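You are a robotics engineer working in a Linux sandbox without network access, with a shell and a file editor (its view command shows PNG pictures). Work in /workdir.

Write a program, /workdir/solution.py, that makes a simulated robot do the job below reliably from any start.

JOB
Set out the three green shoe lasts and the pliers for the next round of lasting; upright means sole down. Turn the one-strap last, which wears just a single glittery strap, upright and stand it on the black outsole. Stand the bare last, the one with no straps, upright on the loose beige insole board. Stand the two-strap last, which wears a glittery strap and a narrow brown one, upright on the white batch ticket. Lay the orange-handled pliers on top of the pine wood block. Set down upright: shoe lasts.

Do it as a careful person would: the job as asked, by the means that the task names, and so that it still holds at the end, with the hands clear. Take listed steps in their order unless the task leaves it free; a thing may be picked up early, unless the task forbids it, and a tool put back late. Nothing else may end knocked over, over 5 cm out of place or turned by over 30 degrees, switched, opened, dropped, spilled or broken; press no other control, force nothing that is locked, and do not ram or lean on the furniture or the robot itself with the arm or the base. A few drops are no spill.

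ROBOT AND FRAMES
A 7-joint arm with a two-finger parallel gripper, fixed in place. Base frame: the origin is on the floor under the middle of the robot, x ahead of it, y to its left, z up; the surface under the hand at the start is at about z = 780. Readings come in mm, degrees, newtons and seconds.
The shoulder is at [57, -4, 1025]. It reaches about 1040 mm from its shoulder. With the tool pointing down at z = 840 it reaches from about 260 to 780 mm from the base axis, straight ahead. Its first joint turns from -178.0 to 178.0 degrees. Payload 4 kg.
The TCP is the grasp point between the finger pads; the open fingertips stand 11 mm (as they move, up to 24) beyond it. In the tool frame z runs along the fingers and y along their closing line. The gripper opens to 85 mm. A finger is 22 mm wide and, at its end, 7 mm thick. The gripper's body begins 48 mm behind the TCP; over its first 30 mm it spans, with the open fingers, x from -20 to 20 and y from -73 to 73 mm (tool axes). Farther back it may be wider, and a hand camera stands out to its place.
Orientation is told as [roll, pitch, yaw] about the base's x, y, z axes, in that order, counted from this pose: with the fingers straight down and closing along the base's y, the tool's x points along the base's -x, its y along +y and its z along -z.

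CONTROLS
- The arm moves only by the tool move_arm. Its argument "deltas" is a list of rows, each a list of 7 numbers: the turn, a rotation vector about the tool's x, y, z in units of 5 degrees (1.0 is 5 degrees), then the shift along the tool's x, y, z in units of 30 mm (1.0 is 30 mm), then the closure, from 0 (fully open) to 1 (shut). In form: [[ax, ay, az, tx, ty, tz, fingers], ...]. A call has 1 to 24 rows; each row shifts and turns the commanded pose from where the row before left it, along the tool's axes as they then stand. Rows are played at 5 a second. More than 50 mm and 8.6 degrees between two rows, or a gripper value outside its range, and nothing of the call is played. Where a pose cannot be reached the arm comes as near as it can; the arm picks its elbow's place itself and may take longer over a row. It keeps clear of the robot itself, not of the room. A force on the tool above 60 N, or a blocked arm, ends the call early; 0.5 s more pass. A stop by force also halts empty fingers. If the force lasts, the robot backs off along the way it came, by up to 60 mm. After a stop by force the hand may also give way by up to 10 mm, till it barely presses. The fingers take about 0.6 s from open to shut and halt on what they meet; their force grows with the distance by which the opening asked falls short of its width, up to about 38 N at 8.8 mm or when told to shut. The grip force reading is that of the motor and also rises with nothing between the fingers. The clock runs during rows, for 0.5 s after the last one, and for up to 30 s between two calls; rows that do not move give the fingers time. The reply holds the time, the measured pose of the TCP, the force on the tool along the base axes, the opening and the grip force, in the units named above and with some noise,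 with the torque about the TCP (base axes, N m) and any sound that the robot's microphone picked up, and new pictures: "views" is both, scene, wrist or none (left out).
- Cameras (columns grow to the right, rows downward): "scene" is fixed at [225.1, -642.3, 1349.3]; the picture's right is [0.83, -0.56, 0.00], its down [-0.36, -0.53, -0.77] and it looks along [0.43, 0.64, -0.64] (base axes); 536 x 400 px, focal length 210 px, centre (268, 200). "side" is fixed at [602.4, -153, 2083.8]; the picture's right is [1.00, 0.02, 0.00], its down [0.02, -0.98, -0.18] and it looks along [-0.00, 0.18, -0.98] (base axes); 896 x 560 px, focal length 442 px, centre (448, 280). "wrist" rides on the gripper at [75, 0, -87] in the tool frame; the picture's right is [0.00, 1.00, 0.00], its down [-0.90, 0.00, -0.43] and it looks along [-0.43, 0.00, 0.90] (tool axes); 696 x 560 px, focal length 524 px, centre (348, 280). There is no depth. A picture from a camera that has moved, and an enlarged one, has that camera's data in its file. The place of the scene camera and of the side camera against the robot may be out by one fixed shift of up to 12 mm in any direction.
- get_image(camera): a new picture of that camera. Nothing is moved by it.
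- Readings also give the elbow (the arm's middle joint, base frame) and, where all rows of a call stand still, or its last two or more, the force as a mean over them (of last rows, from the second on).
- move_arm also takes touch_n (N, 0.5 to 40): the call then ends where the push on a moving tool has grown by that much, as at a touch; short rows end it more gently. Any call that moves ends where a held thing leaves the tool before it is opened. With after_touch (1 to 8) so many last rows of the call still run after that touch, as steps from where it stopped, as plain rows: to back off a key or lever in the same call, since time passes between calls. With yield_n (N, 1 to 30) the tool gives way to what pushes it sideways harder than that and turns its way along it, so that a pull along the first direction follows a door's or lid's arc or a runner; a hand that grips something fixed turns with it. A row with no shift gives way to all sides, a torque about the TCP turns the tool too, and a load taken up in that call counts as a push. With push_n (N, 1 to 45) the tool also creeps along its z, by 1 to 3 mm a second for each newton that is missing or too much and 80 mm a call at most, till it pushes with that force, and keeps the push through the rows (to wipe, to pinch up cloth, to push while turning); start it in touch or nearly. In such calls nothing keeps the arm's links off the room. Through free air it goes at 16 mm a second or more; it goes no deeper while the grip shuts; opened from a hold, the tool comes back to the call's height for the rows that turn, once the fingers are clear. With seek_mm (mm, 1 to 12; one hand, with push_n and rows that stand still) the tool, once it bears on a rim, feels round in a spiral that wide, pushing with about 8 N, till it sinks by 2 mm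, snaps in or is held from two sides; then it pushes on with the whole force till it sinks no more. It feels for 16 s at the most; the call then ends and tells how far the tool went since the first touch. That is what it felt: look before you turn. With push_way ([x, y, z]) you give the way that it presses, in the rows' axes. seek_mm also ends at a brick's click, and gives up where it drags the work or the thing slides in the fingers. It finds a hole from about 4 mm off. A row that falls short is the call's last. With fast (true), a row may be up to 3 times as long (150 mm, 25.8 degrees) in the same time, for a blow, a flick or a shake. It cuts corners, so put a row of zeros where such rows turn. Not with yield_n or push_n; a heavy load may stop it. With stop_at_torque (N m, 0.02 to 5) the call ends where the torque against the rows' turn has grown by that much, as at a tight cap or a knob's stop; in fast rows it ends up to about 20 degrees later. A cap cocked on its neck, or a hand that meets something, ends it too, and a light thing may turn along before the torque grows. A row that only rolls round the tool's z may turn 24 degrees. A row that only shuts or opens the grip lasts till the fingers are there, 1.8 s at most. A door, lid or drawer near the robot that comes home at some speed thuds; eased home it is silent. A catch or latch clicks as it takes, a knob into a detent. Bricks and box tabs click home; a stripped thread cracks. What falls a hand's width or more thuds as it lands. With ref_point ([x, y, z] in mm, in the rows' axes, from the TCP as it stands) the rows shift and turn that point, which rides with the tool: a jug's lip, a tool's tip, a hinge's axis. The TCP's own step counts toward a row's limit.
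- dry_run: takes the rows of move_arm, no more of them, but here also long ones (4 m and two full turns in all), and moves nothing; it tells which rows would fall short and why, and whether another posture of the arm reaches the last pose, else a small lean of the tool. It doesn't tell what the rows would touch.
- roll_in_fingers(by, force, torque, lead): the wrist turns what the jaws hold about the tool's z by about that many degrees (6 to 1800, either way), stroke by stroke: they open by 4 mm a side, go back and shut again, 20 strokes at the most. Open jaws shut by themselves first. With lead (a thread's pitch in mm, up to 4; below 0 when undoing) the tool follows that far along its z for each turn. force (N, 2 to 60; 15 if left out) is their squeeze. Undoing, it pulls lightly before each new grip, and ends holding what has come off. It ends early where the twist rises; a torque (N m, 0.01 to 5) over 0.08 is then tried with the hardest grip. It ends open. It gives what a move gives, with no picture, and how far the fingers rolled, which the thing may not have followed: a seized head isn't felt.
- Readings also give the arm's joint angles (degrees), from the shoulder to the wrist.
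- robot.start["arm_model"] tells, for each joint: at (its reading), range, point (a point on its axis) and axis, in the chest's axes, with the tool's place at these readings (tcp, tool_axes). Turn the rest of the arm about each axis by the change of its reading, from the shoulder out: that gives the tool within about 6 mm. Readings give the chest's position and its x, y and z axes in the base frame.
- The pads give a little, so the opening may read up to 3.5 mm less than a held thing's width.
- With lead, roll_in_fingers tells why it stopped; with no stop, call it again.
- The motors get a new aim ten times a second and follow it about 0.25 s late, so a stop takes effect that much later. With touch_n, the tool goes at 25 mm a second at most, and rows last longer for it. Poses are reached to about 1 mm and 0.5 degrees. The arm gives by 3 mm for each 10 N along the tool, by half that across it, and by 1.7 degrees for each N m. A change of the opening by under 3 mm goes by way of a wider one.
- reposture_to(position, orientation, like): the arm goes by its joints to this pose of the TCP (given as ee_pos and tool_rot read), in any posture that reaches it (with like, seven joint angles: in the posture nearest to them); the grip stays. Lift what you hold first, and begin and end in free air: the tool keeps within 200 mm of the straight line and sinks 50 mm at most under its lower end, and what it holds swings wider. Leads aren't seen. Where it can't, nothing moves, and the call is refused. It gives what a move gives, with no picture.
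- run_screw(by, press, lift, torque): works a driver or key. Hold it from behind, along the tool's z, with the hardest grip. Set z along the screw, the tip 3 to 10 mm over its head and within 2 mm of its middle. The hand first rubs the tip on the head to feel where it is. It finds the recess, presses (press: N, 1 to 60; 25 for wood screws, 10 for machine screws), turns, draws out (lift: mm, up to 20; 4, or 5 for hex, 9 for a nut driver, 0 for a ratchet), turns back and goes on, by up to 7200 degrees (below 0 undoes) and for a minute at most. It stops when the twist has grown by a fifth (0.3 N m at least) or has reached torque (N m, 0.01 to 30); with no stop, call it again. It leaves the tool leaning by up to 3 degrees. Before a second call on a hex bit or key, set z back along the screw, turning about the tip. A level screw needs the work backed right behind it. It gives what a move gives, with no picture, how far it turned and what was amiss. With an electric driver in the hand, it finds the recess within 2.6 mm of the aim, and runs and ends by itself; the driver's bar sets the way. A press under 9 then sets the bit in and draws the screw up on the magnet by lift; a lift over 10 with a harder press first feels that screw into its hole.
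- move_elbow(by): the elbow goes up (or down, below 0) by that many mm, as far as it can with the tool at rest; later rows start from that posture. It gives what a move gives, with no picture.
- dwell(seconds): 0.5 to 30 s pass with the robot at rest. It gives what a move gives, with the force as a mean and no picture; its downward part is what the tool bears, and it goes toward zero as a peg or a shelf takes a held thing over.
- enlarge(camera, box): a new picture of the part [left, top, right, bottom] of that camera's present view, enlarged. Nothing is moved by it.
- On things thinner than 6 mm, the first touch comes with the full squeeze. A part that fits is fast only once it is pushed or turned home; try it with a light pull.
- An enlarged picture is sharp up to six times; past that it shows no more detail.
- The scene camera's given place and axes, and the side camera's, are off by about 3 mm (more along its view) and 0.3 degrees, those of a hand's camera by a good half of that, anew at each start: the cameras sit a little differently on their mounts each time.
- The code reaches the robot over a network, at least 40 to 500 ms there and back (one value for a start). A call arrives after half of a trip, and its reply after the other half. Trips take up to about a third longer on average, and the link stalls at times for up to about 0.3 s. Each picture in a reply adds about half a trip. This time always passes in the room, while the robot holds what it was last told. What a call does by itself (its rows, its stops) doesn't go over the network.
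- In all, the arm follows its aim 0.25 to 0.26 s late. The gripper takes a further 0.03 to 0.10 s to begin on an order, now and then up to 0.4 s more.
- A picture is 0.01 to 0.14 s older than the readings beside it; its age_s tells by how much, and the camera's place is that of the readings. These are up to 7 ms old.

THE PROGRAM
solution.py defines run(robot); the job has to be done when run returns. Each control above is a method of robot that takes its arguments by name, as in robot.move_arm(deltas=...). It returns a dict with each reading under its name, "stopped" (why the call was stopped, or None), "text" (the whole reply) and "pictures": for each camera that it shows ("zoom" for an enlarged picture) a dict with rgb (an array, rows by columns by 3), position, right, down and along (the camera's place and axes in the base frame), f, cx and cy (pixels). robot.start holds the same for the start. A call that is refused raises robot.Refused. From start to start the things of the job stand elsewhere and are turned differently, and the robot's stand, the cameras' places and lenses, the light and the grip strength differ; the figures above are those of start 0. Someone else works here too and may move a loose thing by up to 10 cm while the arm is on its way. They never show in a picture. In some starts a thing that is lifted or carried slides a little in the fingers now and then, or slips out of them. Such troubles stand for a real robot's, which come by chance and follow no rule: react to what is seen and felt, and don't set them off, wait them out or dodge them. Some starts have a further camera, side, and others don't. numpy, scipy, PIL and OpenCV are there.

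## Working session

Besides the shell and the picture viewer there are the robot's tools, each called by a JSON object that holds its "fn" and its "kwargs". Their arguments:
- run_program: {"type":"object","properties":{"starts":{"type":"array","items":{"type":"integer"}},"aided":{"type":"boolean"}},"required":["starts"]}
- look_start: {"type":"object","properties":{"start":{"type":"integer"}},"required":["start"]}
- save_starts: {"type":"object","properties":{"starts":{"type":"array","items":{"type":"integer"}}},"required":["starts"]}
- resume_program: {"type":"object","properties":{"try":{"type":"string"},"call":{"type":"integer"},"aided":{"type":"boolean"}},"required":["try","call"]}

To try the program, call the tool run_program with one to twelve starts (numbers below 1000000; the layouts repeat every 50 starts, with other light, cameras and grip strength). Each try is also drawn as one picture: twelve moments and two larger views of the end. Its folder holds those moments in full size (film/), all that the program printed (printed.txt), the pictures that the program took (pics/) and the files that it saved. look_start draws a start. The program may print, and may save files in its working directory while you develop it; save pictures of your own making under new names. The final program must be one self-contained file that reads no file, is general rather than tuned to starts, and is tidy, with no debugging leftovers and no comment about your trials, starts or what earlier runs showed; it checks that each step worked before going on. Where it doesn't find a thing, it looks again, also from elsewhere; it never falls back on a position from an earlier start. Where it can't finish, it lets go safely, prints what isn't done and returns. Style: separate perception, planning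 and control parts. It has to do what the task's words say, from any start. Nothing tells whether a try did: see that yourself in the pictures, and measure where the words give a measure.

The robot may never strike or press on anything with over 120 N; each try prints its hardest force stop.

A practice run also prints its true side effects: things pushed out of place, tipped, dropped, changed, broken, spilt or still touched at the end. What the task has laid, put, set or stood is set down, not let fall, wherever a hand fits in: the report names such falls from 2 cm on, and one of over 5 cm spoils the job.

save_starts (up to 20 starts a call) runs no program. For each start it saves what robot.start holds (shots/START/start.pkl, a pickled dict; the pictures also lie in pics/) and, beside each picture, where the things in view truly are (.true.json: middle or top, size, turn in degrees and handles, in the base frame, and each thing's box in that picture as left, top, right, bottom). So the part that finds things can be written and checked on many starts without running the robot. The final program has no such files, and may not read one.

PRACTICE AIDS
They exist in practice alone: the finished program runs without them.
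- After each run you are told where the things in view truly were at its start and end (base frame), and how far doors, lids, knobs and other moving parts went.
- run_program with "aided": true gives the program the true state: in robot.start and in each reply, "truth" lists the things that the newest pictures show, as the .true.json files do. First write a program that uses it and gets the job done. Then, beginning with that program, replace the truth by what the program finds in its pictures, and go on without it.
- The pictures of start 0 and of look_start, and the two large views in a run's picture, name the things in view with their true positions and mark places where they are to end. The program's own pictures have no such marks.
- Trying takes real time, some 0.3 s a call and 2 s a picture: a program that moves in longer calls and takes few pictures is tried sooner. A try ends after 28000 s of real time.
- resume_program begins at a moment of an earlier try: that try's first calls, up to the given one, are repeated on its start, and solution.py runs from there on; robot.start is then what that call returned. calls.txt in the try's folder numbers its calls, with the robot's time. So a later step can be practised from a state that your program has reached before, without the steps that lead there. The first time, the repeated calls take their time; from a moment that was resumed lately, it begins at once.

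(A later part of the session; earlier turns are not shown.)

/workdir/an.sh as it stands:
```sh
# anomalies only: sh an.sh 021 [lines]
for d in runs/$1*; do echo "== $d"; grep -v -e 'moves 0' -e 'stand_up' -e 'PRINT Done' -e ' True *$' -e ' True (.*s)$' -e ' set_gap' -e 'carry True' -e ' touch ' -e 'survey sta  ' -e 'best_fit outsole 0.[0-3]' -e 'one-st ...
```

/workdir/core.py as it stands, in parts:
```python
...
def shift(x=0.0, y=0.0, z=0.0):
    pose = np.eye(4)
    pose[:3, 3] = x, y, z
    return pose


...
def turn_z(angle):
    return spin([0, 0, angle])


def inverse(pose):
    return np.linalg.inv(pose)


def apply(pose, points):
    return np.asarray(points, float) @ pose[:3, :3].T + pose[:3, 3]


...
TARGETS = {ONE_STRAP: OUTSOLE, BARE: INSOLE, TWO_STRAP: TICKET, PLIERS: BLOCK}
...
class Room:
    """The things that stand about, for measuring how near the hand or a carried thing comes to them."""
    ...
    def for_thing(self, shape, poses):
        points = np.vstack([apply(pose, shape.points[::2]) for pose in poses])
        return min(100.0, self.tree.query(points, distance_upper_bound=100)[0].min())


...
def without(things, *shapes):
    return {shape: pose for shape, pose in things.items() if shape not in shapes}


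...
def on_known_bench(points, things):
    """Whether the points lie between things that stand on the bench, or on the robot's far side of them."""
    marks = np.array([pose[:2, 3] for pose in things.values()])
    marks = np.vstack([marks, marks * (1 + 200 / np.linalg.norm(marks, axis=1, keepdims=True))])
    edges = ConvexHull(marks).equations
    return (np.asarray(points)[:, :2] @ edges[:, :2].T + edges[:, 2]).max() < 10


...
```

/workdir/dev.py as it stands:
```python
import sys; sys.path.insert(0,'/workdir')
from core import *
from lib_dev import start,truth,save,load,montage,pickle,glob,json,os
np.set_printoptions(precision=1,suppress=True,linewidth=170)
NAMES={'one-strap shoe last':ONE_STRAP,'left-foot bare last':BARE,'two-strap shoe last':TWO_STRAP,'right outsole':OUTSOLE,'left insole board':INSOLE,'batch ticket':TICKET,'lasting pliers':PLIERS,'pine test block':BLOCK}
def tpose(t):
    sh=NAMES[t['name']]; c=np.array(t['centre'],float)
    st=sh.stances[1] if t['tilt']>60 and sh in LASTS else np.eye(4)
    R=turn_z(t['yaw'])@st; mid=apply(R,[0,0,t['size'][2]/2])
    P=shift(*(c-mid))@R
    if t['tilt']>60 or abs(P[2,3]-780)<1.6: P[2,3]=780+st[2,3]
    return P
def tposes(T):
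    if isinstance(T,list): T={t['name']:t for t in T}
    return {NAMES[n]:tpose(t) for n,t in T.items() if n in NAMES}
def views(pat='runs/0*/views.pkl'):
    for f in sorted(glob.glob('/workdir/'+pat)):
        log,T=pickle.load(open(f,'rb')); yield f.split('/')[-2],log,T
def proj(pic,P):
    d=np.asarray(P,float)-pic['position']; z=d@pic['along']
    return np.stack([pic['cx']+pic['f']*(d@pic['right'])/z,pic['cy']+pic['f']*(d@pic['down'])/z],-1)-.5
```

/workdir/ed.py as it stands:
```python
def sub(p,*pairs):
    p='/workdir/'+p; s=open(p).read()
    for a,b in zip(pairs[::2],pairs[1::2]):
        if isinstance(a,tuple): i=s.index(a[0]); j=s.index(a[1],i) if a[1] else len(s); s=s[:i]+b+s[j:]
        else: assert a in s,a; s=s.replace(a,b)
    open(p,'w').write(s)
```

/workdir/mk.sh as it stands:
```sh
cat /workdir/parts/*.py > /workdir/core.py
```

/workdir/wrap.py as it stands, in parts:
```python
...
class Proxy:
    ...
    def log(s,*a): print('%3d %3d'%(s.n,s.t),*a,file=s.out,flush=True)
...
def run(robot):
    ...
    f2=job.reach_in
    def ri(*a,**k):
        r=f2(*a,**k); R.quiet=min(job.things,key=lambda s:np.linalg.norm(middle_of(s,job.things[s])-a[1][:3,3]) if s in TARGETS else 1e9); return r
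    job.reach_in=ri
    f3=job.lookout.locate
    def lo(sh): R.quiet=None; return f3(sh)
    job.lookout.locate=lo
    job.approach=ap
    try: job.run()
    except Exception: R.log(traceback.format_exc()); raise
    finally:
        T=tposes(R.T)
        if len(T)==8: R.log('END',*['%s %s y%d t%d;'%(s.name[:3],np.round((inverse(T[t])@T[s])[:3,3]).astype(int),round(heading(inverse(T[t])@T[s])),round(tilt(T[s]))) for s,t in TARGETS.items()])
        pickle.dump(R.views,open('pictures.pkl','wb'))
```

```bash
cd /workdir && cat > tmp/e.py <<'E'
from ed import sub
sub('wrap.py','    try: job.run()\n','''    number=int(os.getcwd().split('start')[-1].split('/')[0]); mode=number//1000; rng=np.random.default_rng(number); done=set()
    def nudge(sh):
        if sh in done: return
        done.add(sh); P=job.things[sh]
        for _ in range(50):
            a=rng.uniform(0,360); d=rng.uniform(25,100); Q=shift(*apply(turn_z(a),[d,0,0]))@shift(*P[:3,3])@turn_z(rng.uniform(-20,20))@shift(*-P[:3,3])@P
            if Room(without(job.things,sh)).for_thing(sh,[Q,shift(z=20)@Q])>25 and on_known_bench(apply(Q,sh.corners[::5]*.6),job.things): job.things[sh]=Q; R.log('FAKE',sh.name,(inverse(P)@Q)[:2,3]); return 1
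    f5=job.planner.next_move; f6=job.planner.roll; f7=job.lookout.still_there; blind=[0]
    def nm(sh,*a):
        if mode==1: nudge(TARGETS[sh])
        if mode in(2,3): blind[0]=nudge(sh) and mode==2
        return f5(sh,*a)
    def ro(sh,*a):
        if mode in(2,3): blind[0]=nudge(sh) and mode==2; done.discard(sh) if ('r',sh) not in done else 0; done.add(('r',sh))
        return f6(sh,*a)
    job.planner.next_move=nm; job.planner.roll=ro; job.lookout.still_there=lambda sh: blind[0] or f7(sh)
    try: job.run()
''')
E
PYTHONPATH=. python tmp/e.py; sh mk.sh
```

```text
(no output)
```

{"fn": "run_program", "kwargs": {"starts": [1000,1025,1027,1029], "aided": true}}

```text
start 1000: the program ran to its end; ended at 494 s after 170 calls; force stops 0; side effects: none; picture: runs/034_start1000/film.png
truly, at the start (base frame, mm): one-strap shoe last middle [842.0, -93.0, 812.0], turned -161.0 degrees; right outsole middle [405.0, 1.0, 782.0], turned 78.0 degrees; left-foot bare last middle [786.0, 372.0, 830.0], turned 70.0 degrees; left insole board middle [421.0, 666.0, 804.0], turned 111.0 degrees; two-strap shoe last middle [743.0, 76.0, 832.0], turned -3.0 degrees; batch ticket middle [560.0, -137.0, 781.0], turned -125.0 degrees; lasting pliers middle [437.0, -422.0, 787.0], turned -6.0 degrees; pine test block middle [756.0, -453.0, 797.0], turned 13.0 degrees; pliers handle middle [435.0, -407.0, 786.0], turned to 1.5 degrees (shut 0.0, open 32.0); air stapler middle [507.0, -606.0, 801.0], turned 99.0 degrees; stapler trigger middle [536.0, -607.0, 800.0], turned to -0.0 degrees (shut 0.0, open 24.0); air coupler middle [392.0, -629.0, 800.0], turned 99.0 degrees
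truly, at the end (base frame, mm): one-strap shoe last middle [409.0, 2.0, 836.0], turned 79.0 degrees; right outsole middle [405.0, 1.0, 782.0], turned 78.0 degrees; left-foot bare last middle [424.0, 671.0, 834.0], turned 109.0 degrees; left insole board middle [419.0, 672.0, 804.0], turned 110.0 degrees; two-strap shoe last middle [506.0, -158.0, 832.0], turned -122.0 degrees; batch ticket middle [560.0, -137.0, 781.0], turned -125.0 degrees; lasting pliers middle [748.0, -459.0, 822.0], turned -165.0 degrees; pine test block middle [756.0, -453.0, 797.0], turned 13.0 degrees; pliers handle middle [755.0, -471.0, 821.0], turned to 0.0 degrees (shut 0.0, open 32.0); air stapler middle [507.0, -606.0, 801.0], turned 99.0 degrees; stapler trigger middle [536.0, -607.0, 800.0], turned to -0.0 degrees (shut 0.0, open 24.0); safety foot middle [612.0, -628.0, 796.0], slid to -0.0 (shut 0.0, open 5.0); magazine cover middle [495.0, -677.0, 799.0], slid to 0.0 (shut 0.0, open 105.0); air coupler middle [392.0, -629.0, 800.0], turned 99.0 degrees; staple carton middle [505.0, -719.0, 791.0], turned -147.0 degrees
truly, parts that move: pliers handle turns from 0 (shut) to 32 (open) degrees: 1.5 at the start, -0 to 30.2 on the way, 0 at the end; stapler trigger turns from 0 (shut) to 24 (open) degrees: -0 at the start, -0 to -0 on the way, -0 at the end; power switch turns from 0 (shut) to 90 (open) degrees: 90 at the start, 90 to 90 on the way, 90 at the end; direction switch turns from 0 (shut) to 90 (open) degrees: 0 at the start, 0 to 0 on the way, 0 at the end; magazine cover slides from 0 (shut) to 105 (open) mm: 0 at the start, 0 to 0 on the way, 0 at the end; safety foot slides from 0 (shut) to 5 (open) mm: -0 at the start, -0 to -0 on the way, -0 at the end; staple carton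 flap turns from 0 (shut) to 88 (open) degrees: 86 at the start, 86 to 86 on the way, 86 at the end
Done: the three lasts and the pliers are set out.

start 1025: the program ran to its end; ended at 361 s after 147 calls; force stops 0; side effects: none; picture: runs/034_start1025/film.png
truly, at the start (base frame, mm): one-strap shoe last middle [696.0, 424.0, 812.0], turned -116.0 degrees; right outsole middle [373.0, 117.0, 782.0], turned -45.0 degrees; left-foot bare last middle [216.0, 735.0, 830.0], turned 155.0 degrees; left insole board middle [5.0, 591.0, 804.0], turned 152.0 degrees; two-strap shoe last middle [451.0, 557.0, 832.0], turned -29.0 degrees; batch ticket middle [455.0, 224.0, 781.0], turned -84.0 degrees; lasting pliers middle [668.0, 53.0, 787.0], turned -64.0 degrees; pine test block middle [751.0, 194.0, 797.0], turned 56.0 degrees
truly, at the end (base frame, mm): one-strap shoe last middle [374.0, 118.0, 836.0], turned -45.0 degrees; right outsole middle [373.0, 117.0, 782.0], turned -45.0 degrees; left-foot bare last middle [4.0, 591.0, 835.0], turned 151.0 degrees; left insole board middle [3.0, 589.0, 804.0], turned 153.0 degrees; two-strap shoe last middle [521.0, 215.0, 833.0], turned 101.0 degrees; batch ticket middle [455.0, 224.0, 782.0], turned -84.0 degrees; lasting pliers middle [747.0, 190.0, 822.0], turned -123.0 degrees; pine test block middle [751.0, 194.0, 797.0], turned 56.0 degrees; pliers handle middle [760.0, 185.0, 821.0], turned to 0.0 degrees (shut 0.0, open 32.0); air stapler middle [823.0, -176.0, 801.0], turned 144.0 degrees
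truly, parts that move: pliers handle turns from 0 (shut) to 32 (open) degrees: 1.5 at the start, -0 to 1.5 on the way, 0 at the end; power switch turns from 0 (shut) to 90 (open) degrees: 90 at the start, 90 to 90 on the way, 90 at the end; stapler trigger turns from 0 (shut) to 24 (open) degrees: -0 at the start, -0 to -0 on the way, -0 at the end; safety foot slides from 0 (shut) to 5 (open) mm: -0 at the start, -0 to -0 on the way, -0 at the end; magazine cover slides from 0 (shut) to 105 (open) mm: 0 at the start, 0 to 0 on the way, 0 at the end; staple carton flap turns from 0 (shut) to 88 (open) degrees: 86 at the start, 86 to 86 on the way, 86 at the end
Done: the three lasts and the pliers are set out.

start 1027: the program ran to its end; ended at 453 s after 160 calls; force stops 0; side effects: none; picture: runs/034_start1027/film.png
truly, at the start (base frame, mm): one-strap shoe last middle [766.0, 353.0, 812.0], turned -116.0 degrees; right outsole middle [372.0, 107.0, 782.0], turned -46.0 degrees; left-foot bare last middle [379.0, 643.0, 830.0], turned 163.0 degrees; left insole board middle [132.0, 454.0, 804.0], turned -150.0 degrees; two-strap shoe last middle [578.0, 403.0, 832.0], turned 42.0 degrees; batch ticket middle [555.0, 168.0, 781.0], turned 107.0 degrees; lasting pliers middle [692.0, -30.0, 787.0], turned 24.0 degrees; pine test block middle [801.0, 137.0, 797.0], turned -160.0 degrees
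truly, at the end (base frame, mm): one-strap shoe last middle [377.0, 136.0, 836.0], turned -50.0 degrees; right outsole middle [372.0, 107.0, 782.0], turned -46.0 degrees; left-foot bare last middle [131.0, 457.0, 834.0], turned -150.0 degrees; left insole board middle [131.0, 454.0, 804.0], turned -150.0 degrees; two-strap shoe last middle [572.0, 153.0, 833.0], turned 97.0 degrees; batch ticket middle [555.0, 168.0, 781.0], turned 107.0 degrees; lasting pliers middle [882.0, 168.0, 812.0], turned -124.0 degrees; pine test block middle [801.0, 137.0, 797.0], turned -160.0 degrees; pliers handle middle [920.0, 160.0, 792.0], turned to 32.0 degrees (shut 0.0, open 32.0)
truly, parts that move: pliers handle turns from 0 (shut) to 32 (open) degrees: 1.5 at the start, -0 to 32 on the way, 32 at the end; stapler trigger turns from 0 (shut) to 24 (open) degrees: -0 at the start, -0 to -0 on the way, -0 at the end; magazine cover slides from 0 (shut) to 105 (open) mm: 0 at the start, 0 to 0 on the way, 0 at the end; stand pin turns from 0 (shut) to 360 (open) degrees: 0 at the start, 0 to 0 on the way, 0 at the end; stand wing screw turns from 0 (shut) to 180 (open) degrees: 0 at the start, 0 to 0 on the way, 0 at the end
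Not done: the pliers on the pine block, as no grip reaches both places.

start 1029: the program ran to its end; ended at 326 s after 128 calls; force stops 0; side effects: none; picture: runs/034_start1029/film.png
truly, at the start (base frame, mm): one-strap shoe last middle [696.0, 424.0, 812.0], turned -116.0 degrees; right outsole middle [356.0, 197.0, 782.0], turned 51.0 degrees; left-foot bare last middle [227.0, 759.0, 830.0], turned 91.0 degrees; left insole board middle [198.0, 415.0, 804.0], turned -11.0 degrees; two-strap shoe last middle [456.0, 503.0, 832.0], turned 59.0 degrees; batch ticket middle [549.0, 208.0, 781.0], turned -45.0 degrees; lasting pliers middle [509.0, 25.0, 787.0], turned 20.0 degrees; pine test block middle [739.0, 141.0, 797.0], turned 5.0 degrees; pliers handle middle [500.0, 37.0, 786.0], turned to 1.5 degrees (shut 0.0, open 32.0)
truly, at the end (base frame, mm): one-strap shoe last middle [356.0, 193.0, 836.0], turned 50.0 degrees; right outsole middle [356.0, 197.0, 782.0], turned 51.0 degrees; left-foot bare last middle [201.0, 418.0, 834.0], turned -11.0 degrees; left insole board middle [200.0, 415.0, 804.0], turned -12.0 degrees; two-strap shoe last middle [552.0, 177.0, 834.0], turned -26.0 degrees; batch ticket middle [549.0, 208.0, 781.0], turned -45.0 degrees; lasting pliers middle [755.0, 137.0, 822.0], turned -136.0 degrees; pine test block middle [739.0, 141.0, 797.0], turned 5.0 degrees; pliers handle middle [766.0, 130.0, 821.0], turned to 0.0 degrees (shut 0.0, open 32.0); air stapler middle [823.0, -176.0, 801.0], turned 144.0 degrees; stapler trigger middle [844.0, -156.0, 800.0], turned to -0.0 degrees (shut 0.0, open 24.0); safety foot middle [912.0, -117.0, 796.0], slid to -0.0 (shut 0.0, open 5.0)
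truly, parts that move: pliers handle turns from 0 (shut) to 32 (open) degrees: 1.5 at the start, -0 to 1.5 on the way, 0 at the end; stapler trigger turns from 0 (shut) to 24 (open) degrees: -0 at the start, -0 to -0 on the way, -0 at the end; safety foot slides from 0 (shut) to 5 (open) mm: -0 at the start, -0 to -0 on the way, -0 at the end; stand pin turns from 0 (shut) to 360 (open) degrees: 0 at the start, 0 to 0 on the way, 0 at the end; magazine cover slides from 0 (shut) to 105 (open) mm: 0 at the start, 0 to 0 on the way, 0 at the end
Done: the three lasts and the pliers are set out.
```

```bash
cd /workdir && sh an.sh 034 30
```

```text
== runs/034_start1000
 15  31 survey bar err [ 5.5 -4.1  0. ] 1; two err [4.8 1.7 0. ] 0; sta ; pin err [ 3.9 -3.8  0. ] 0; ins err [ 3.6 -4.9  0. ] 0 (57s)
 34 116 FAKE outsole [-51.6 -68. ]
 52 164 best_fit outsole 0.96 seen 0.98 [407 1 780] y78 t0 d85 
 65 196 set_out one moves 3 (11s)
 69 207 locate insole board [423 670 780] y111 t0 err [ 3.6 -4.1  0. ] 0 
 69 207 FAKE insole board [-53.4 -58]
 84 244 best_fit bare last 0.89 seen 1.00 [501 651 780] y125 t0 d11 
 84 244 best_fit insole board 0.97 seen 0.82 [423 669 780] y111 t0 d78 
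 91 264   TRUE left insole board [421, 666, 804] 111.0 -> [420, 670, 809] 111.0 10
 92 266   TRUE left insole board [420, 670, 809] 111.0 -> [419, 672, 806] 111.0 4
 97 276 locate bare last [427 675 780] y110 t0 err [ 3.2 -4.9 -4. ] 1 
 97 276 set_out bare last moves 2 (8s)
101 286 FAKE batch ticket [ 41.7 -33]
123 346 FAKE pine block [-31.2 -94]
137 387   drift 11 0.5
138 392   drift 10 0.3
144 405 best_fit pliers 0.61 seen 0.78 [729 -549 815] y158 t0 d14 (9s)
144 405 best_fit pine block 0.98 seen 1.00 [758 -453 780] y13 t0 d100 
144 405 locate pliers [729 -549 815] y158 t0 err [ 8.8  8.  18. ] 7 (10s)
146 418 best_fit pliers 0.71 seen 0.98 [740 -563 780] y162 t0 d39 (5s)
151 440   TRUE lasting pliers [741, -547, 804] 151.0 -> [739, -549, 787] 156.0 0
160 462 set_out pliers moves 2 (26s)
164 475 locate bare last [427 676 780] y110 t0 err [ 3.7 -4.6 -4. ] 1 
170 494 END one [ 2 -4  4] y1 t0; bar [-3 -4  4] y-1 t0; two [ 48 -32   0] y3 t0; pli [-9 -4 35] y-178 t0;
== runs/034_start1025
 53 151 FAKE insole board [-22.8 -75]
 71 187 best_fit bare last 0.93 seen 1.00 [58 658 780] y172 t0 d10 
 71 187 best_fit insole board 0.97 seen 0.91 [2 589 780] y152 t0 d81 
 84 218 set_out bare last moves 2 (9s)
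 88 228 FAKE batch ticket [31.  64]
109 272 FAKE pine block [-26.8 -17]
124 305 best_fit pine block 0.98 seen 0.58 [750 195 780] y56 t0 d33 
138 336 set_out pliers moves 2 (8s)
147 360 END one [0 1 4] y0 t0; bar [ 0 -2  5] y-2 t0; two [16 65  0] y-175 t0; pli [-6  1 35] y-179 t0;
== runs/034_start1027
 40 133 FAKE outsole [-15.8  23]
 61 188 FAKE insole board [-63.  45.]
 75 219 locate bare last [206 442 780] y-133 t0 err [ 1.4 -5.3 -6. ] 1 
 75 219 best_fit insole board 0.96 seen 0.79 [129 454 780] y-150 t0 d78 
 93 271 set_out bare last moves 2 (6s)
 97 279 FAKE batch ticket [-28.2 -10]
115 315 FAKE pine block [82.1 14]
135 366 best_fit pine block 0.97 seen 0.75 [800 136 780] y20 t0 d84 
146 400 best_fit pliers 0.72 seen 1.00 [905 163 780] y-112 t0 d51 (5s)
146 400 locate pliers [905 163 780] y-112 t0 err [ -9.7  21.8 -25. ] 12 (6s)
150 417 best_fit outsole 0.47 seen 0.25 [371 105 780] y125 t0 d29 
157 434 locate pliers [900 162 780] y-108 t0 err [ -5.6  18.8 -25. ] 16 (10s)
160 453 PRINT Not done: the pliers on the pine block, as no grip reaches both places.
160 453 END one [-17  24   4] y-4 t0; bar [-2 -3  4] y0 t0; two [-19 -12   0] y-10 t0; pli [-87  -1  25] y36 t0;
== runs/034_start1029
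 80 210 FAKE batch ticket [ 13.1 -25]
100 257 FAKE pine block [27.7  2]
119 304 best_fit pine block 0.96 seen 0.60 [738 140 780] y5 t0 d27 
128 325 END one [-3 -3  4] y-1 t0; bar [0 3 4] y1 t0; two [ 24 -20   2] y19 t0; pli [16 -5 35] y-141 t0;
```

```bash
cd /workdir; ls; wc -l parts/*.py; cat parts/g_job.py
```

```text
__pycache__
an.sh
bare.npy
core.py
data.py
dev.py
devarm.py
devlib.py
ed.py
exp_last.py
exp_pliers.py
fitlast.py
kin.py
lg.sh
lib_dev.py
mk.sh
parts
pics
pics.py
py
rollx.py
runs
scanlib.py
shots
solution.py
start0
tmp
wrap.py
   89 parts/a_geometry.py
  166 parts/b_shapes.py
  231 parts/c_perception.py
  416 parts/d_plan.py
  104 parts/e_arm.py
  141 parts/f_lookout.py
  188 parts/g_job.py
 1335 total


# ----------------------------------------------------------------------------
# The job
# ----------------------------------------------------------------------------

ATTEMPTS = 10


class Job:
    """Sets the things out one after the other, and looks after each move whether it has worked."""

    def __init__(self, robot):
        self.arm = Arm(robot)
        self.planner = Planner(self.arm.kinematics)
        self.lookout = Lookout(self.arm, self.planner)
        self.things = self.lookout.things
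        self.doubted = None
        self.tried = {shape: [] for shape in TARGETS}
        self.dropped = set()

    def run(self):
        self.lookout.survey([*TARGETS, *TARGETS.values(), STAPLER])
        undone = {}
        for _ in range(3):
            moves, undone = 0, {}
            for shape in TARGETS:
                try:
                    moves += self.set_out(shape)
                except (Unfinished, self.arm.robot.Refused) as reason:
                    undone[shape] = reason
                    self.let_go()
            if not moves:
                break
        self.arm.line(self.arm.kinematics.raised(self.arm.aim, 30), rest=2)
        for shape, reason in undone.items():
            print(f"Not done: the {shape.name} on the {TARGETS[shape].name}, as {reason}.")
        if not undone:
            print("Done: the three lasts and the pliers are set out.")

    def set_out(self, shape):
        """Works on one thing till it is seen on its target; tells how many moves that took."""
        target = TARGETS[shape]
        for moves in range(ATTEMPTS):
            if target not in self.things:
                self.lookout.locate(target)
            view = self.lookout.locate(shape)
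            if is_on_target(shape, self.things) and shape not in self.dropped:
                self.lookout.follow_up(view, target, least_seen=0.4)
                if is_on_target(shape, self.things):
                    return moves
            if is_upright(self.things[shape]):
                self.move(shape)
            else:
                self.stand_up(shape)
        raise Unfinished("it would not stay there")

    def approach(self, shape, hover, posture):
        """Goes to where a grip begins and looks again; tells whether the thing is still where the plan has it."""
        if not self.arm.travel(hover, posture):
            return False
        doubted, self.doubted = self.doubted, self.things[shape]
        confirmed = doubted is not None and max(difference(doubted, self.things[shape])) < 4
        if self.lookout.still_there(shape) or confirmed:
            self.doubted = None
        return self.doubted is None

    def reach_in(self, back, tool, gap, allowance):
        """Goes in to a grip gently; backs out if the hand meets something earlier than allowed."""
        arm, hover = self.arm, self.arm.aim
        if gap < FULL_GAP:
            arm.set_gap(gap)
        arm.line(back, 10, touch_n=5)
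        if difference(arm.pose, back)[0] < 5:
            arm.line(tool, 8, touch_n=5, rest=1)
        if difference(arm.pose, tool)[0] < allowance:
            return True
        self.back_out(hover)
        return False

    def back_out(self, hover):
        arm, back = self.arm, self.planner.backed(self.arm.aim)
        arm.follow(between(arm.aim, back, 15) + between(back, hover))
        arm.set_gap(FULL_GAP)

    def stand_up(self, shape):
        """Rolls a lying last onto its sole."""
        arm = self.arm
        plan = self.planner.roll(shape, self.things)
        if plan is None:
            raise Unfinished("its toe cannot be reached to turn it")
        if not self.approach(shape, plan.hover, plan.posture):
            return
        if not self.reach_in(plan.grip @ shift(z=-70), plan.grip, 60, allowance=5):
            return
        arm.set_gap(0, rest=3)
        if not 20 < arm.gap < 46:
            arm.set_gap(60)
            return self.back_out(plan.hover)
        if arm.follow(between(arm.aim, plan.path[0], 4) + plan.path[1:], rest=2):
            self.things[shape] = plan.end
        gap = arm.gap
        arm.follow([shift(z=-3 * k) @ arm.aim for k in (1, 2, 3, 4) for _ in range(3)],
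                   [gap + 9 * k for k in (1, 2, 3, 4) for _ in range(3)], rest=2)
        offset = shift(*(arm.aim[:3, 3] - plan.path[-1][:3, 3])) @ shift(z=6)
        arm.follow([offset @ pose for pose in plan.away])
        arm.set_gap(FULL_GAP)

    def move(self, shape):
        """Takes a standing thing to its target, or to a stopover on the way there."""
        arm, target = self.arm, TARGETS[shape]
        if difference(self.things[shape], self.things[target])[0] > 90:
            self.lookout.locate(target)
        plan = self.planner.next_move(shape, self.things, self.tried[shape])
        if plan is None:
            raise Unfinished("no grip reaches both places")
        if not self.approach(shape, plan.hover, plan.posture):
            return
        self.tried[shape].append(plan.grip)
        if not self.grasp(shape, plan):
            return
        tool = arm.aim
        short = inverse(self.things[shape] @ plan.grip.pose) @ tool
        held = inverse(tool) @ self.things[shape]
        path = [pose @ short for pose in plan.path]
        end = plan.goal
        if not self.carry(path):
            end = self.things[shape]
            if self.holding():
                reached = np.argmin([sum(difference(pose, arm.pose)) for pose in path])
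                self.carry([arm.aim] + [pose for pose in path[reached::-1] if pose[2, 3] > tool[2, 3] + 25])
        self.dropped.add(shape)
        if self.holding() and self.set_down(plan.grip.open_gap, (end @ inverse(held))[2, 3] - 12):
            self.dropped.remove(shape)
        on_block = shape is PLIERS and end[2, 3] > BENCH_Z + 20 and shape not in self.dropped
        self.things[shape] = levelled(arm.pose @ held, BENCH_Z + 35 * on_block)
        self.withdraw()

    def grasp(self, shape, plan):
        """Closes the fingers on a standing thing; tells whether they hold as much as they should."""
        tool, slender = self.things[shape] @ plan.grip.pose, shape is PLIERS
        if not self.reach_in(self.planner.backed(tool), tool, plan.grip.open_gap, allowance=5 if slender else 10):
            return False
        self.arm.set_gap(0, rest=3)
        if abs(self.arm.gap - plan.grip.held_gap) < (5 if slender else 9):
            return True
        self.arm.set_gap(plan.grip.open_gap)
        self.back_out(plan.hover)
        return False

    def carry(self, path):
        """Follows a path in short stretches, higher if the thing slides down; tells whether the thing got there."""
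        arm, gap = self.arm, self.arm.gap
        for first in range(0, len(path), 6):
            sag = shift(z=1.5 * (gap - arm.gap) if gap - arm.gap > 4 else 0)
            stretch = path[first:first + 6]
            if all(arm.kinematics.reach(sag @ pose) > 4 for pose in stretch):
                stretch = [sag @ pose for pose in stretch]
            if not arm.follow(stretch) or not self.holding():
                return False
        return True

    def holding(self):
        return self.arm.closure > 0.9 and self.arm.gap > 7

    def set_down(self, gap, lowest):
        """Lowers what the hand holds till it bears on something, and opens slowly; tells whether it held till then."""
        arm = self.arm
        arm.line(shift(z=min(0, lowest - arm.aim[2, 3])) @ arm.aim, 2.5, touch_n=7)
        held = self.holding()
        arm.follow([arm.aim] * 5, np.linspace(arm.gap + 4, gap, 5), rest=1)
        return held

    def withdraw(self):
        arm = self.arm
        if arm.closure > 0.9:
            arm.set_gap(FULL_GAP)
        self.back_out(self.planner.hover(arm.aim))

    def let_go(self):
        """Puts down whatever is in the hand and clears it."""
        if self.holding():
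            self.set_down(FULL_GAP, self.arm.pose[2, 3] - hand_height([self.arm.pose], self.arm.gap) + 2)
            self.withdraw()


def run(robot):
    Job(robot).run()
```

```bash
cd /workdir; cat parts/f_lookout.py
```

```text
class Unfinished(Exception):
    """A step of the job cannot be done."""


# Camera places for looking the bench over: radius, height, outward slant and azimuths.
SURVEYS = [(510, 1340, 13, range(-66, 100, 27)), (640, 1230, 24, range(-76, 100, 22)), (480, 1230, 0, range(-70, 106, 35))]
# Close looks at one thing: distance and sideways slant.
CLOSE_LOOKS = [(390, 0), (400, 20), (400, -20), (520, 0)]
# Agreement between shape and picture that is fair, and one that leaves no doubt.
FAIR = {"olive": .7, "tan": .8, "black": .62, "ink": .45, "orange": .5, "yellow": .45}
SURE = {"olive": .83, "tan": .9, "black": .88, "ink": .55, "orange": .68, "yellow": .45}


class Lookout:
    """Takes the camera round and keeps the poses of the things up to date."""

    def __init__(self, arm, planner):
        self.arm, self.planner = arm, planner
        self.things, self.tints = {}, []

    def view(self):
        return View(self.arm.picture(), self.arm.gap, self.tints)

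    def view_from(self, viewpoint):
        if viewpoint:
            self.arm.travel(*viewpoint)
        return self.view()

    def close_view(self, point, look=CLOSE_LOOKS[0]):
        return self.view_from(self.planner.close_viewpoint(point, *look))

    def covering(self, shape):
        """The known things that may hide part of a shape."""
        top = top_of(shape, self.things.get(shape, on_bench(0, 0, 0)))
        hidden = {other: pose for other, pose in without(self.things, shape).items()
                  if other in LASTS or top_of(other, pose) > top + 5}
        if shape is PLIERS and BLOCK in self.things:  # in the shade, they look like its handles
            hidden[BLOCK_SIDES] = self.things[BLOCK]
        return hidden

    def survey(self, wanted):
        """Looks the bench over, from other places again if need be, till the wanted things are found."""
        for radius, height, slant, azimuths in SURVEYS:
            if self.arm.joints[0] > 10:
                azimuths = azimuths[::-1]
            views = [self.view_from(self.planner.viewpoint(azimuth, radius, height, slant)) for azimuth in azimuths]
            for group in (LASTS, [STAPLER], [BLOCK, INSOLE], [PLIERS], [OUTSOLE], [TICKET]):
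                self.identify([shape for shape in group if shape in wanted and shape not in self.things], views)
            if all(shape in self.things or shape is STAPLER for shape in wanted):
                return

    def identify(self, shapes, views):
        """Gives each of these like shapes its best fit; a doubtful one has to bear a closer look."""
        fits = [fit for shape in shapes for view in views for fit in view.search(shape, self.covering(shape))]
        looked = []
        for fit in sorted(fits, key=quality, reverse=True):
            shape, point = fit.shape, middle_of(fit.shape, fit.pose)
            taken = [middle_of(other, self.things[other]) for other in self.things if other.colour == shape.colour]
            if shape in self.things or any(np.linalg.norm(point - place) < 50 for place in taken + looked):
                continue
            if quality(fit) < SURE[shape.colour]:
                if shape is STAPLER or len(looked) > 3 or quality(fit) < FAIR[shape.colour] / 3:
                    continue
                view = self.close_view(point)
                fit = max((found for other in shapes if other not in self.things
                           for found in self.search(view, other, [point])), key=quality, default=None)
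                if fit is None or quality(fit) < FAIR[shape.colour]:
                    looked.append(point)
                    continue
            self.things[fit.shape] = fit.pose

    def best_fit(self, view, shape, reach=260):
        """The best fit where the thing was last; unless that leaves no doubt, the best one within reach of there."""
        pose, hidden = self.things[shape], self.covering(shape)
        local, point = view.refine(shape, pose, hidden), middle_of(shape, pose)
        if local.agreement >= SURE[shape.colour] and local.seen > 0.4 and difference(local.pose, pose)[0] < 10:
            return local
        spots = [point] + [spot for spot in view.spots(shape, hidden) if 60 < np.linalg.norm(spot - point) < reach]
        fits = [fit for fit in self.search(view, shape, spots) if np.linalg.norm(middle_of(shape, fit.pose) - point) < reach]
        if shape is not PLIERS or self.is_borne(local.pose):
            fits.append(local)
        return max(fits, key=lambda fit: quality(fit) + 0.02 * (fit is local), default=local._replace(agreement=0))

    def search(self, view, shape, spots):
        """Fits of a thing round the given spots; the pliers may lie on the block, and may have come open."""
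        hidden = self.covering(shape)
        if shape is not PLIERS:
            return view.search(shape, hidden, spots)
        fits = []
        for form in [PLIERS, *PLIERS.other_forms]:
            found = view.search(form, hidden, spots)
            if BLOCK in self.things:
                found += view.search(form, without(hidden, BLOCK), spots, level=35)
            fits += [fit._replace(shape=PLIERS) for fit in found if self.is_borne(fit.pose)]
            if any(quality(fit) >= SURE["orange"] for fit in fits):
                break
        return fits

    def is_borne(self, pliers):
        """Whether the pliers' height goes with their place: up on the block, or beside it on the bench."""
        over = BLOCK in self.things and (np.abs((inverse(self.things[BLOCK]) @ pliers)[:2, 3]) < [75, 40]).all()
        return over == (pliers[2, 3] > BENCH_Z + 20)

    def follow_up(self, view, shape, least_seen):
        """Takes over the new place of a thing that has clearly moved; tells whether it has."""
        fit = self.best_fit(view, shape, reach=140)
        distance, angle = difference(fit.pose, self.things[shape])
        moved = fit.agreement >= SURE[shape.colour] and fit.seen >= least_seen and (distance > 8 or angle > 5)
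        if moved:
            self.things[shape] = fit.pose
        return moved

    def follow_bystanders(self, view, subject):
        for shape, pose in without(self.things, subject, STAPLER).items():
            if view.refine(shape, pose, self.covering(shape)).seen > 0.9:
                self.follow_up(view, shape, 0.8)

    def still_there(self, shape):
        """Whether a look from where the hand is bears out the known pose of a thing."""
        pose = self.things[shape]
        view, hidden = self.view(), self.covering(shape)
        fit = max((view.refine(form, pose, hidden) for form in [shape, *shape.other_forms]), key=quality)
        along, across, _ = np.abs((middle_of(shape, fit.pose) - middle_of(shape, pose)) @ turn_z(heading(pose))[:3, :3])
        return fit.agreement > 0.8 * FAIR[shape.colour] and along < 10 and across < 6 and difference(pose, fit.pose)[1] < 5

    def locate(self, shape):
        """Measures a thing from close by; looks from other sides, and then all over, if it doesn't show."""
        for _ in range(2):
            if shape not in self.things:
                self.survey([shape])
            for look in CLOSE_LOOKS if shape in self.things else []:
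                view = self.close_view(middle_of(shape, self.things[shape]), look)
                fit = self.best_fit(view, shape)
                if fit.agreement >= FAIR[shape.colour] and fit.seen > (0.55 if shape is PLIERS else 0.4):
                    self.things[shape] = fit.pose
                    self.follow_bystanders(view, shape)
                    return view
            self.things.pop(shape, None)
        raise Unfinished(f"the {shape.name} cannot be found")
```

```bash
cd /workdir; cat parts/c_perception.py
```

```text
# ----------------------------------------------------------------------------
# Perception: the shapes are drawn into the wrist pictures and moved till they fit
# ----------------------------------------------------------------------------

CAMERA_IN_TOOL = shift(75, 0, -87) @ turn_y(-25.66) @ turn_z(90)

Fit = namedtuple("Fit", "shape pose agreement seen")


def ramp(value, zero, one):
    return np.clip((value - zero) / (one - zero), 0, 1)


def disc(radius):
    return cv2.getStructuringElement(cv2.MORPH_ELLIPSE, (2 * max(1, round(radius)) + 1,) * 2)


def surroundings(shape, drawn, pixel):
    """The pixels by which a fit is judged: the ticket's own paper, for the others also a rim round them."""
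    return (cv2.erode(drawn, disc(2 / pixel)) if shape is TICKET else cv2.dilate(drawn, disc(10 / pixel))) > 0


class Camera:
    """A pinhole camera, and the drawing of shapes as it sees them."""

    def __init__(self, pose, focal, centre, size):
        self.pose, self.focal, self.centre, self.size = pose, focal, np.asarray(centre, float), size
        self.place, self.from_base = pose[:3, 3], inverse(pose)

    def project(self, points):
        local = apply(self.from_base, points)
        return self.centre - 0.5 + self.focal * local[..., :2] / np.maximum(local[..., 2:], 10)

    def point_at(self, pixel, z):
        ray = self.pose[:3, :3] @ [*((np.asarray(pixel) + 0.5 - self.centre) / self.focal), 1]
        return self.place + ray * (z - self.place[2]) / min(ray[2], -0.05)

    def pixel_size(self, point):
        return max(apply(self.from_base, point)[2], 100) / self.focal

    def draw(self, shape, pose):
        """A picture with 2 where the shape shows its colour and 1 on the rest of it."""
        quads = apply(pose, shape.quads)
        rays = quads.mean(1) - self.place
        facing = np.flatnonzero(np.einsum("ij,ij->i", shape.normals @ pose[:3, :3].T, rays) < 0)
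        if shape in LASTS:
            facing = facing[np.argsort(-np.linalg.norm(rays[facing], axis=1))]
        else:
            facing = facing[::-1]
        picture = np.zeros(self.size[::-1], np.uint8)
        for corners, painted in zip(np.round(16 * self.project(quads[facing])).astype(np.int32), shape.painted[facing]):
            cv2.fillConvexPoly(picture, corners, 2 if painted else 1, shift=4)
        return picture

    def window(self, middle, reach, scale):
        """The camera of a reduced square cut-out, so many pixels to each side of the middle."""
        half = int(np.ceil(reach * scale))
        return Camera(self.pose, self.focal * scale, (self.centre - 0.5 - middle) * scale + half, (2 * half, 2 * half))


class View:
    """A wrist picture, sorted into the colours of the things."""

    def __init__(self, picture, gap, tints):
        pose = np.eye(4)
        pose[:3] = np.transpose([picture[key] for key in ("right", "down", "along", "position")])
        self.rgb = np.asarray(picture["rgb"], np.float32)
        self.camera = Camera(pose, picture["f"], (picture["cx"], picture["cy"]), self.rgb.shape[1::-1])
        self.clear = ~self.finger_mask(gap)
        self.tints, self.maps = tints, {}
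        tints.append(self.finger_tint())

    def finger_tint(self):
        """The colour of the grey fingers; its median over all pictures is the camera's colour cast."""
        finger = np.median(self.rgb[cv2.erode(np.uint8(~self.clear), disc(25)) > 0], axis=0)
        sample = np.vstack([self.rgb[~self.clear & (np.abs(self.rgb - finger).max(2) < 10)], finger]).mean(0) + 0.1
        return sample / sample.mean()

    def finger_mask(self, gap):
        mask = np.zeros(self.camera.size[::-1], np.uint8)
        tool = self.camera.pose @ inverse(CAMERA_IN_TOOL)
        for part in hand_boxes(gap)[:6]:
            corners = self.camera.project(apply(tool, box_corners(part[:6] + part[6] * np.tile([-1, 1], 3))))
            cv2.fillConvexPoly(mask, cv2.convexHull(corners.astype(np.int32)), 1)
        return cv2.dilate(mask, disc(5)) > 0

    def colour(self, name):
        """How surely each pixel shows this colour, from 0 to 1."""
        if name not in self.maps:
            self.maps[name] = self.sort(name).astype(np.float32)
        return self.maps[name]

    def sort(self, name):
        rgb = self.rgb / np.float32(np.median(self.tints, axis=0))
        hue, saturation, value = cv2.split(cv2.cvtColor(cv2.GaussianBlur(rgb, (0, 0), 1), cv2.COLOR_RGB2HSV))
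        chroma = saturation * value
        pixel = self.camera.pixel_size(self.camera.point_at(self.camera.centre, BENCH_Z))
        if name == "olive":
            return ramp(hue, 50, 58) * ramp(hue, 100, 88) * ramp(chroma, 11, 18) * ramp(saturation, .06, .12)
        red = cv2.GaussianBlur(self.rgb[..., 0], (0, 0), 1)
        glare = ramp(red / max(225, np.percentile(red, 99.5)), .9, .97)  # overexposed, warm colours turn pale yellow
        if name == "tan":
            uncorrected = 1 - self.rgb[..., 2] / (self.rgb[..., :2].min(2) + 1)
            pale = glare * ramp(hue, 78, 70) * ramp(saturation, .05, .09) * ramp(uncorrected, .08, .13)
            return ramp(hue, 22, 28) * np.maximum(pale, ramp(hue, 54, 48) * ramp(saturation, .2, .27) * ramp(value, 50, 70))
        if name == "orange":
            narrow = cv2.morphologyEx(saturation, cv2.MORPH_TOPHAT, disc(10 / pixel))
            strips = (ramp(hue, 22, 28) * ramp(hue - 10 * glare, 47, 42) * ramp(saturation + .05 * glare, .3, .44)
                      * ramp(narrow, .05, .11) * ramp(value, 55, 75))
            whole = cv2.morphologyEx(strips, cv2.MORPH_CLOSE, disc(3.5 / pixel))  # a gleam splits a sleeve in two
            return cv2.morphologyEx(whole, cv2.MORPH_OPEN, disc(2.5 / pixel))
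        if name == "yellow":
            return ramp(hue, 39, 43) * ramp(hue, 60, 54) * ramp(saturation, .5, .6) * ramp(value, 55, 75)
        if name == "black":
            small = cv2.resize(np.where(self.clear, value, 255), None, fx=.25, fy=.25, interpolation=cv2.INTER_AREA)
            ground = cv2.resize(cv2.morphologyEx(small, cv2.MORPH_CLOSE, disc(14 / pixel)), self.camera.size)
            return ramp(value / (ground + 1), .8, .68) * ramp(saturation, .24, .16) * ramp(value, 150, 125)
        if name == "edge":
            return ramp(cv2.morphologyEx(np.log(value + 5), cv2.MORPH_GRADIENT, disc(3)), .18, .3)
        grey = cv2.GaussianBlur(rgb[..., :2].mean(2), (0, 0), .6)
        paper = cv2.morphologyEx(grey, cv2.MORPH_CLOSE, disc(max(2, 2.5 / pixel)))
        plain = cv2.erode(ramp(saturation, .22, .16) * ramp(paper, 90, 120), disc(3 / pixel))
        return ramp(1 - grey / (paper + 1), .025, .11) * plain

    def cut(self, colour, point, reach, pixel, hidden):
        """A cut-out round a point, with pixels of about this size: its camera, the colour and what is in sight."""
        size = self.camera.pixel_size(point)
        scale = min(1.0, size / pixel)
        camera = self.camera.window(self.camera.project(point), reach / size, scale)
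        warp = np.c_[scale * np.eye(2), camera.centre - 0.5 - scale * (self.camera.centre - 0.5)]
        shown = cv2.warpAffine(cv2.GaussianBlur(self.colour(colour), (0, 0), 0.7 / scale), warp, camera.size)
        known = cv2.warpAffine(np.uint8(self.clear), warp, camera.size, flags=cv2.INTER_NEAREST)
        for shape, pose in hidden.items():
            known[cv2.dilate(camera.draw(shape, pose), disc(3 / pixel)) > 0] = 0
        return camera, shown, known.astype(np.float32)

    def refine(self, shape, pose, hidden):
        """The best fit that comes of sliding and turning a shape a little from a pose."""
        def moved(x, y, yaw, start=pose):
            return shift(*(start[:3, 3] + [x, y, 0])) @ turn_z(yaw) @ shift(*-start[:3, 3]) @ start

        pixel = 0.9 if shape.slender else 1.6
        area = apply(pose, shape.middle), shape.radius + 50, pixel, hidden
        camera, shown, known = self.cut(shape.colour, *area)
        evidence = (2 * shown - 1) * known
        simplex = np.vstack([np.zeros(3), np.diag([5, 5, 3])])
        best = minimize(lambda numbers: -evidence[camera.draw(shape, moved(*numbers)) == 2].sum(), simplex[0],
                        method="Nelder-Mead", options=dict(initial_simplex=simplex, xatol=.3, fatol=1e9, maxfev=150))
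        pose = moved(*best.x)
        drawn = camera.draw(shape, pose)
        expected = cv2.GaussianBlur(np.float32(drawn == 2), (0, 0), 0.7)
        zone = known * surroundings(shape, drawn, pixel)
        agreement = (np.minimum(expected, shown) * zone).sum() / ((np.maximum(expected, shown) * zone).sum() + 1)
        if shape is OUTSOLE:  # shadows and glare can be as dark, but they have no sharp outline
            outline = known * (drawn > cv2.erode(drawn, disc(1)))
            edges = self.cut("edge", *area)[1]
            agreement *= ramp((edges * outline).sum() / (outline.sum() + 1), .35, .7)
        return Fit(shape, pose, agreement, (expected * known).sum() / (expected.sum() + 1))

    def guesses(self, shape, point, hidden, level, reach=110):
        """Rough poses of a shape round a point, the likeliest first."""
        pixel = 2.0 if shape is TICKET else 2.5 if shape.slender else 4.5
        camera, shown, known = self.cut(shape.colour, point, shape.radius + reach + 25, pixel, hidden)
        shown = cv2.GaussianBlur(shown, (0, 0), 1.0)
        evidence, middle = (shown - 0.4) * known, camera.project(point)
        stamp = camera.window(middle, (shape.radius + 25) / camera.pixel_size(point), 1.0)
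        found = []
        for stance, yaw in product(shape.stances, range(0, 360, 6 if shape.slender else 12)):
            pose = shift(z=level) @ on_bench(0, 0, yaw) @ stance
            pose = shift(*(point - apply(pose, shape.middle))[:2]) @ pose
            drawn = stamp.draw(shape, pose)
            inside = np.float32(drawn == 2)
            around = np.float32(surroundings(shape, drawn, pixel)) * (1 - inside)
            scores = cv2.matchTemplate(evidence, inside / (inside.sum() + 1) - around / (around.sum() + 1), cv2.TM_CCORR)
            _, score, _, corner = cv2.minMaxLoc(scores)
            offset = np.array(corner) - (np.array(scores.shape[::-1]) - 1) / 2
            start = apply(pose, shape.middle)
            found.append((score, shift(*(camera.point_at(camera.project(start) + offset, start[2]) - start)) @ pose))
        found.sort(key=lambda entry: -entry[0])
        picked = []
        for score, pose in found:
            if score > max(0.15, 0.8 * found[0][0]) and all(difference(pose, other)[1] > 40 for other in picked):
                picked.append(pose)
        return picked[:4]

    def spots(self, shape, hidden):
        """The places on the bench's level that show most of a shape's colour."""
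        point = self.camera.point_at(self.camera.centre, BENCH_Z)
        size = self.camera.pixel_size(point)
        camera, shown, known = self.cut(shape.colour, point, size * max(self.camera.size) / 2, 5.0, hidden)
        amount = cv2.GaussianBlur(shown * known, (0, 0), 6)
        spots = []
        while len(spots) < 5 and amount.max() > (0.06 if shape.slender else 0.25):
            peak = cv2.minMaxLoc(amount)[3]
            cv2.circle(amount, peak, 22, 0, -1)
            spots.append(camera.point_at(peak, BENCH_Z + shape.middle[2]))
        return [spot for spot in spots if 300 < np.hypot(*spot[:2]) < 1250]

    def search(self, shape, hidden, spots=None, level=0):
        """Fits of a shape anywhere in the picture, or round the given spots."""
        return [self.refine(shape, pose, hidden) for spot in (self.spots(shape, hidden) if spots is None else spots)
                for pose in self.guesses(shape, spot, hidden, level)]


def quality(fit):
    return fit.agreement * min(1, fit.seen + 0.2)


def is_upright(pose):
    return tilt(pose) < 20


def top_of(shape, pose):
    return apply(pose, shape.corners)[:, 2].max()


def middle_of(shape, pose):
    return apply(pose, shape.middle)


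def is_on_target(shape, things):
    """Whether a thing stands or lies squarely on the thing that the job names for it."""
    target = TARGETS[shape]
    pose = inverse(things[target]) @ things[shape]
    if shape is PLIERS:
        return (np.abs(apply(pose, [PLIERS_BALANCE / 2, 0, 0])[:2]) < [45, 17]).all() and pose[2, 3] > 20
    if shape is TWO_STRAP:
        return is_upright(pose) and (np.abs(pose[:2, 3]) < [36, 22]).all()
    return is_upright(pose) and (np.abs(pose[:2, 3]) < [16, 11]).all() and abs(heading(pose)) < 8
```

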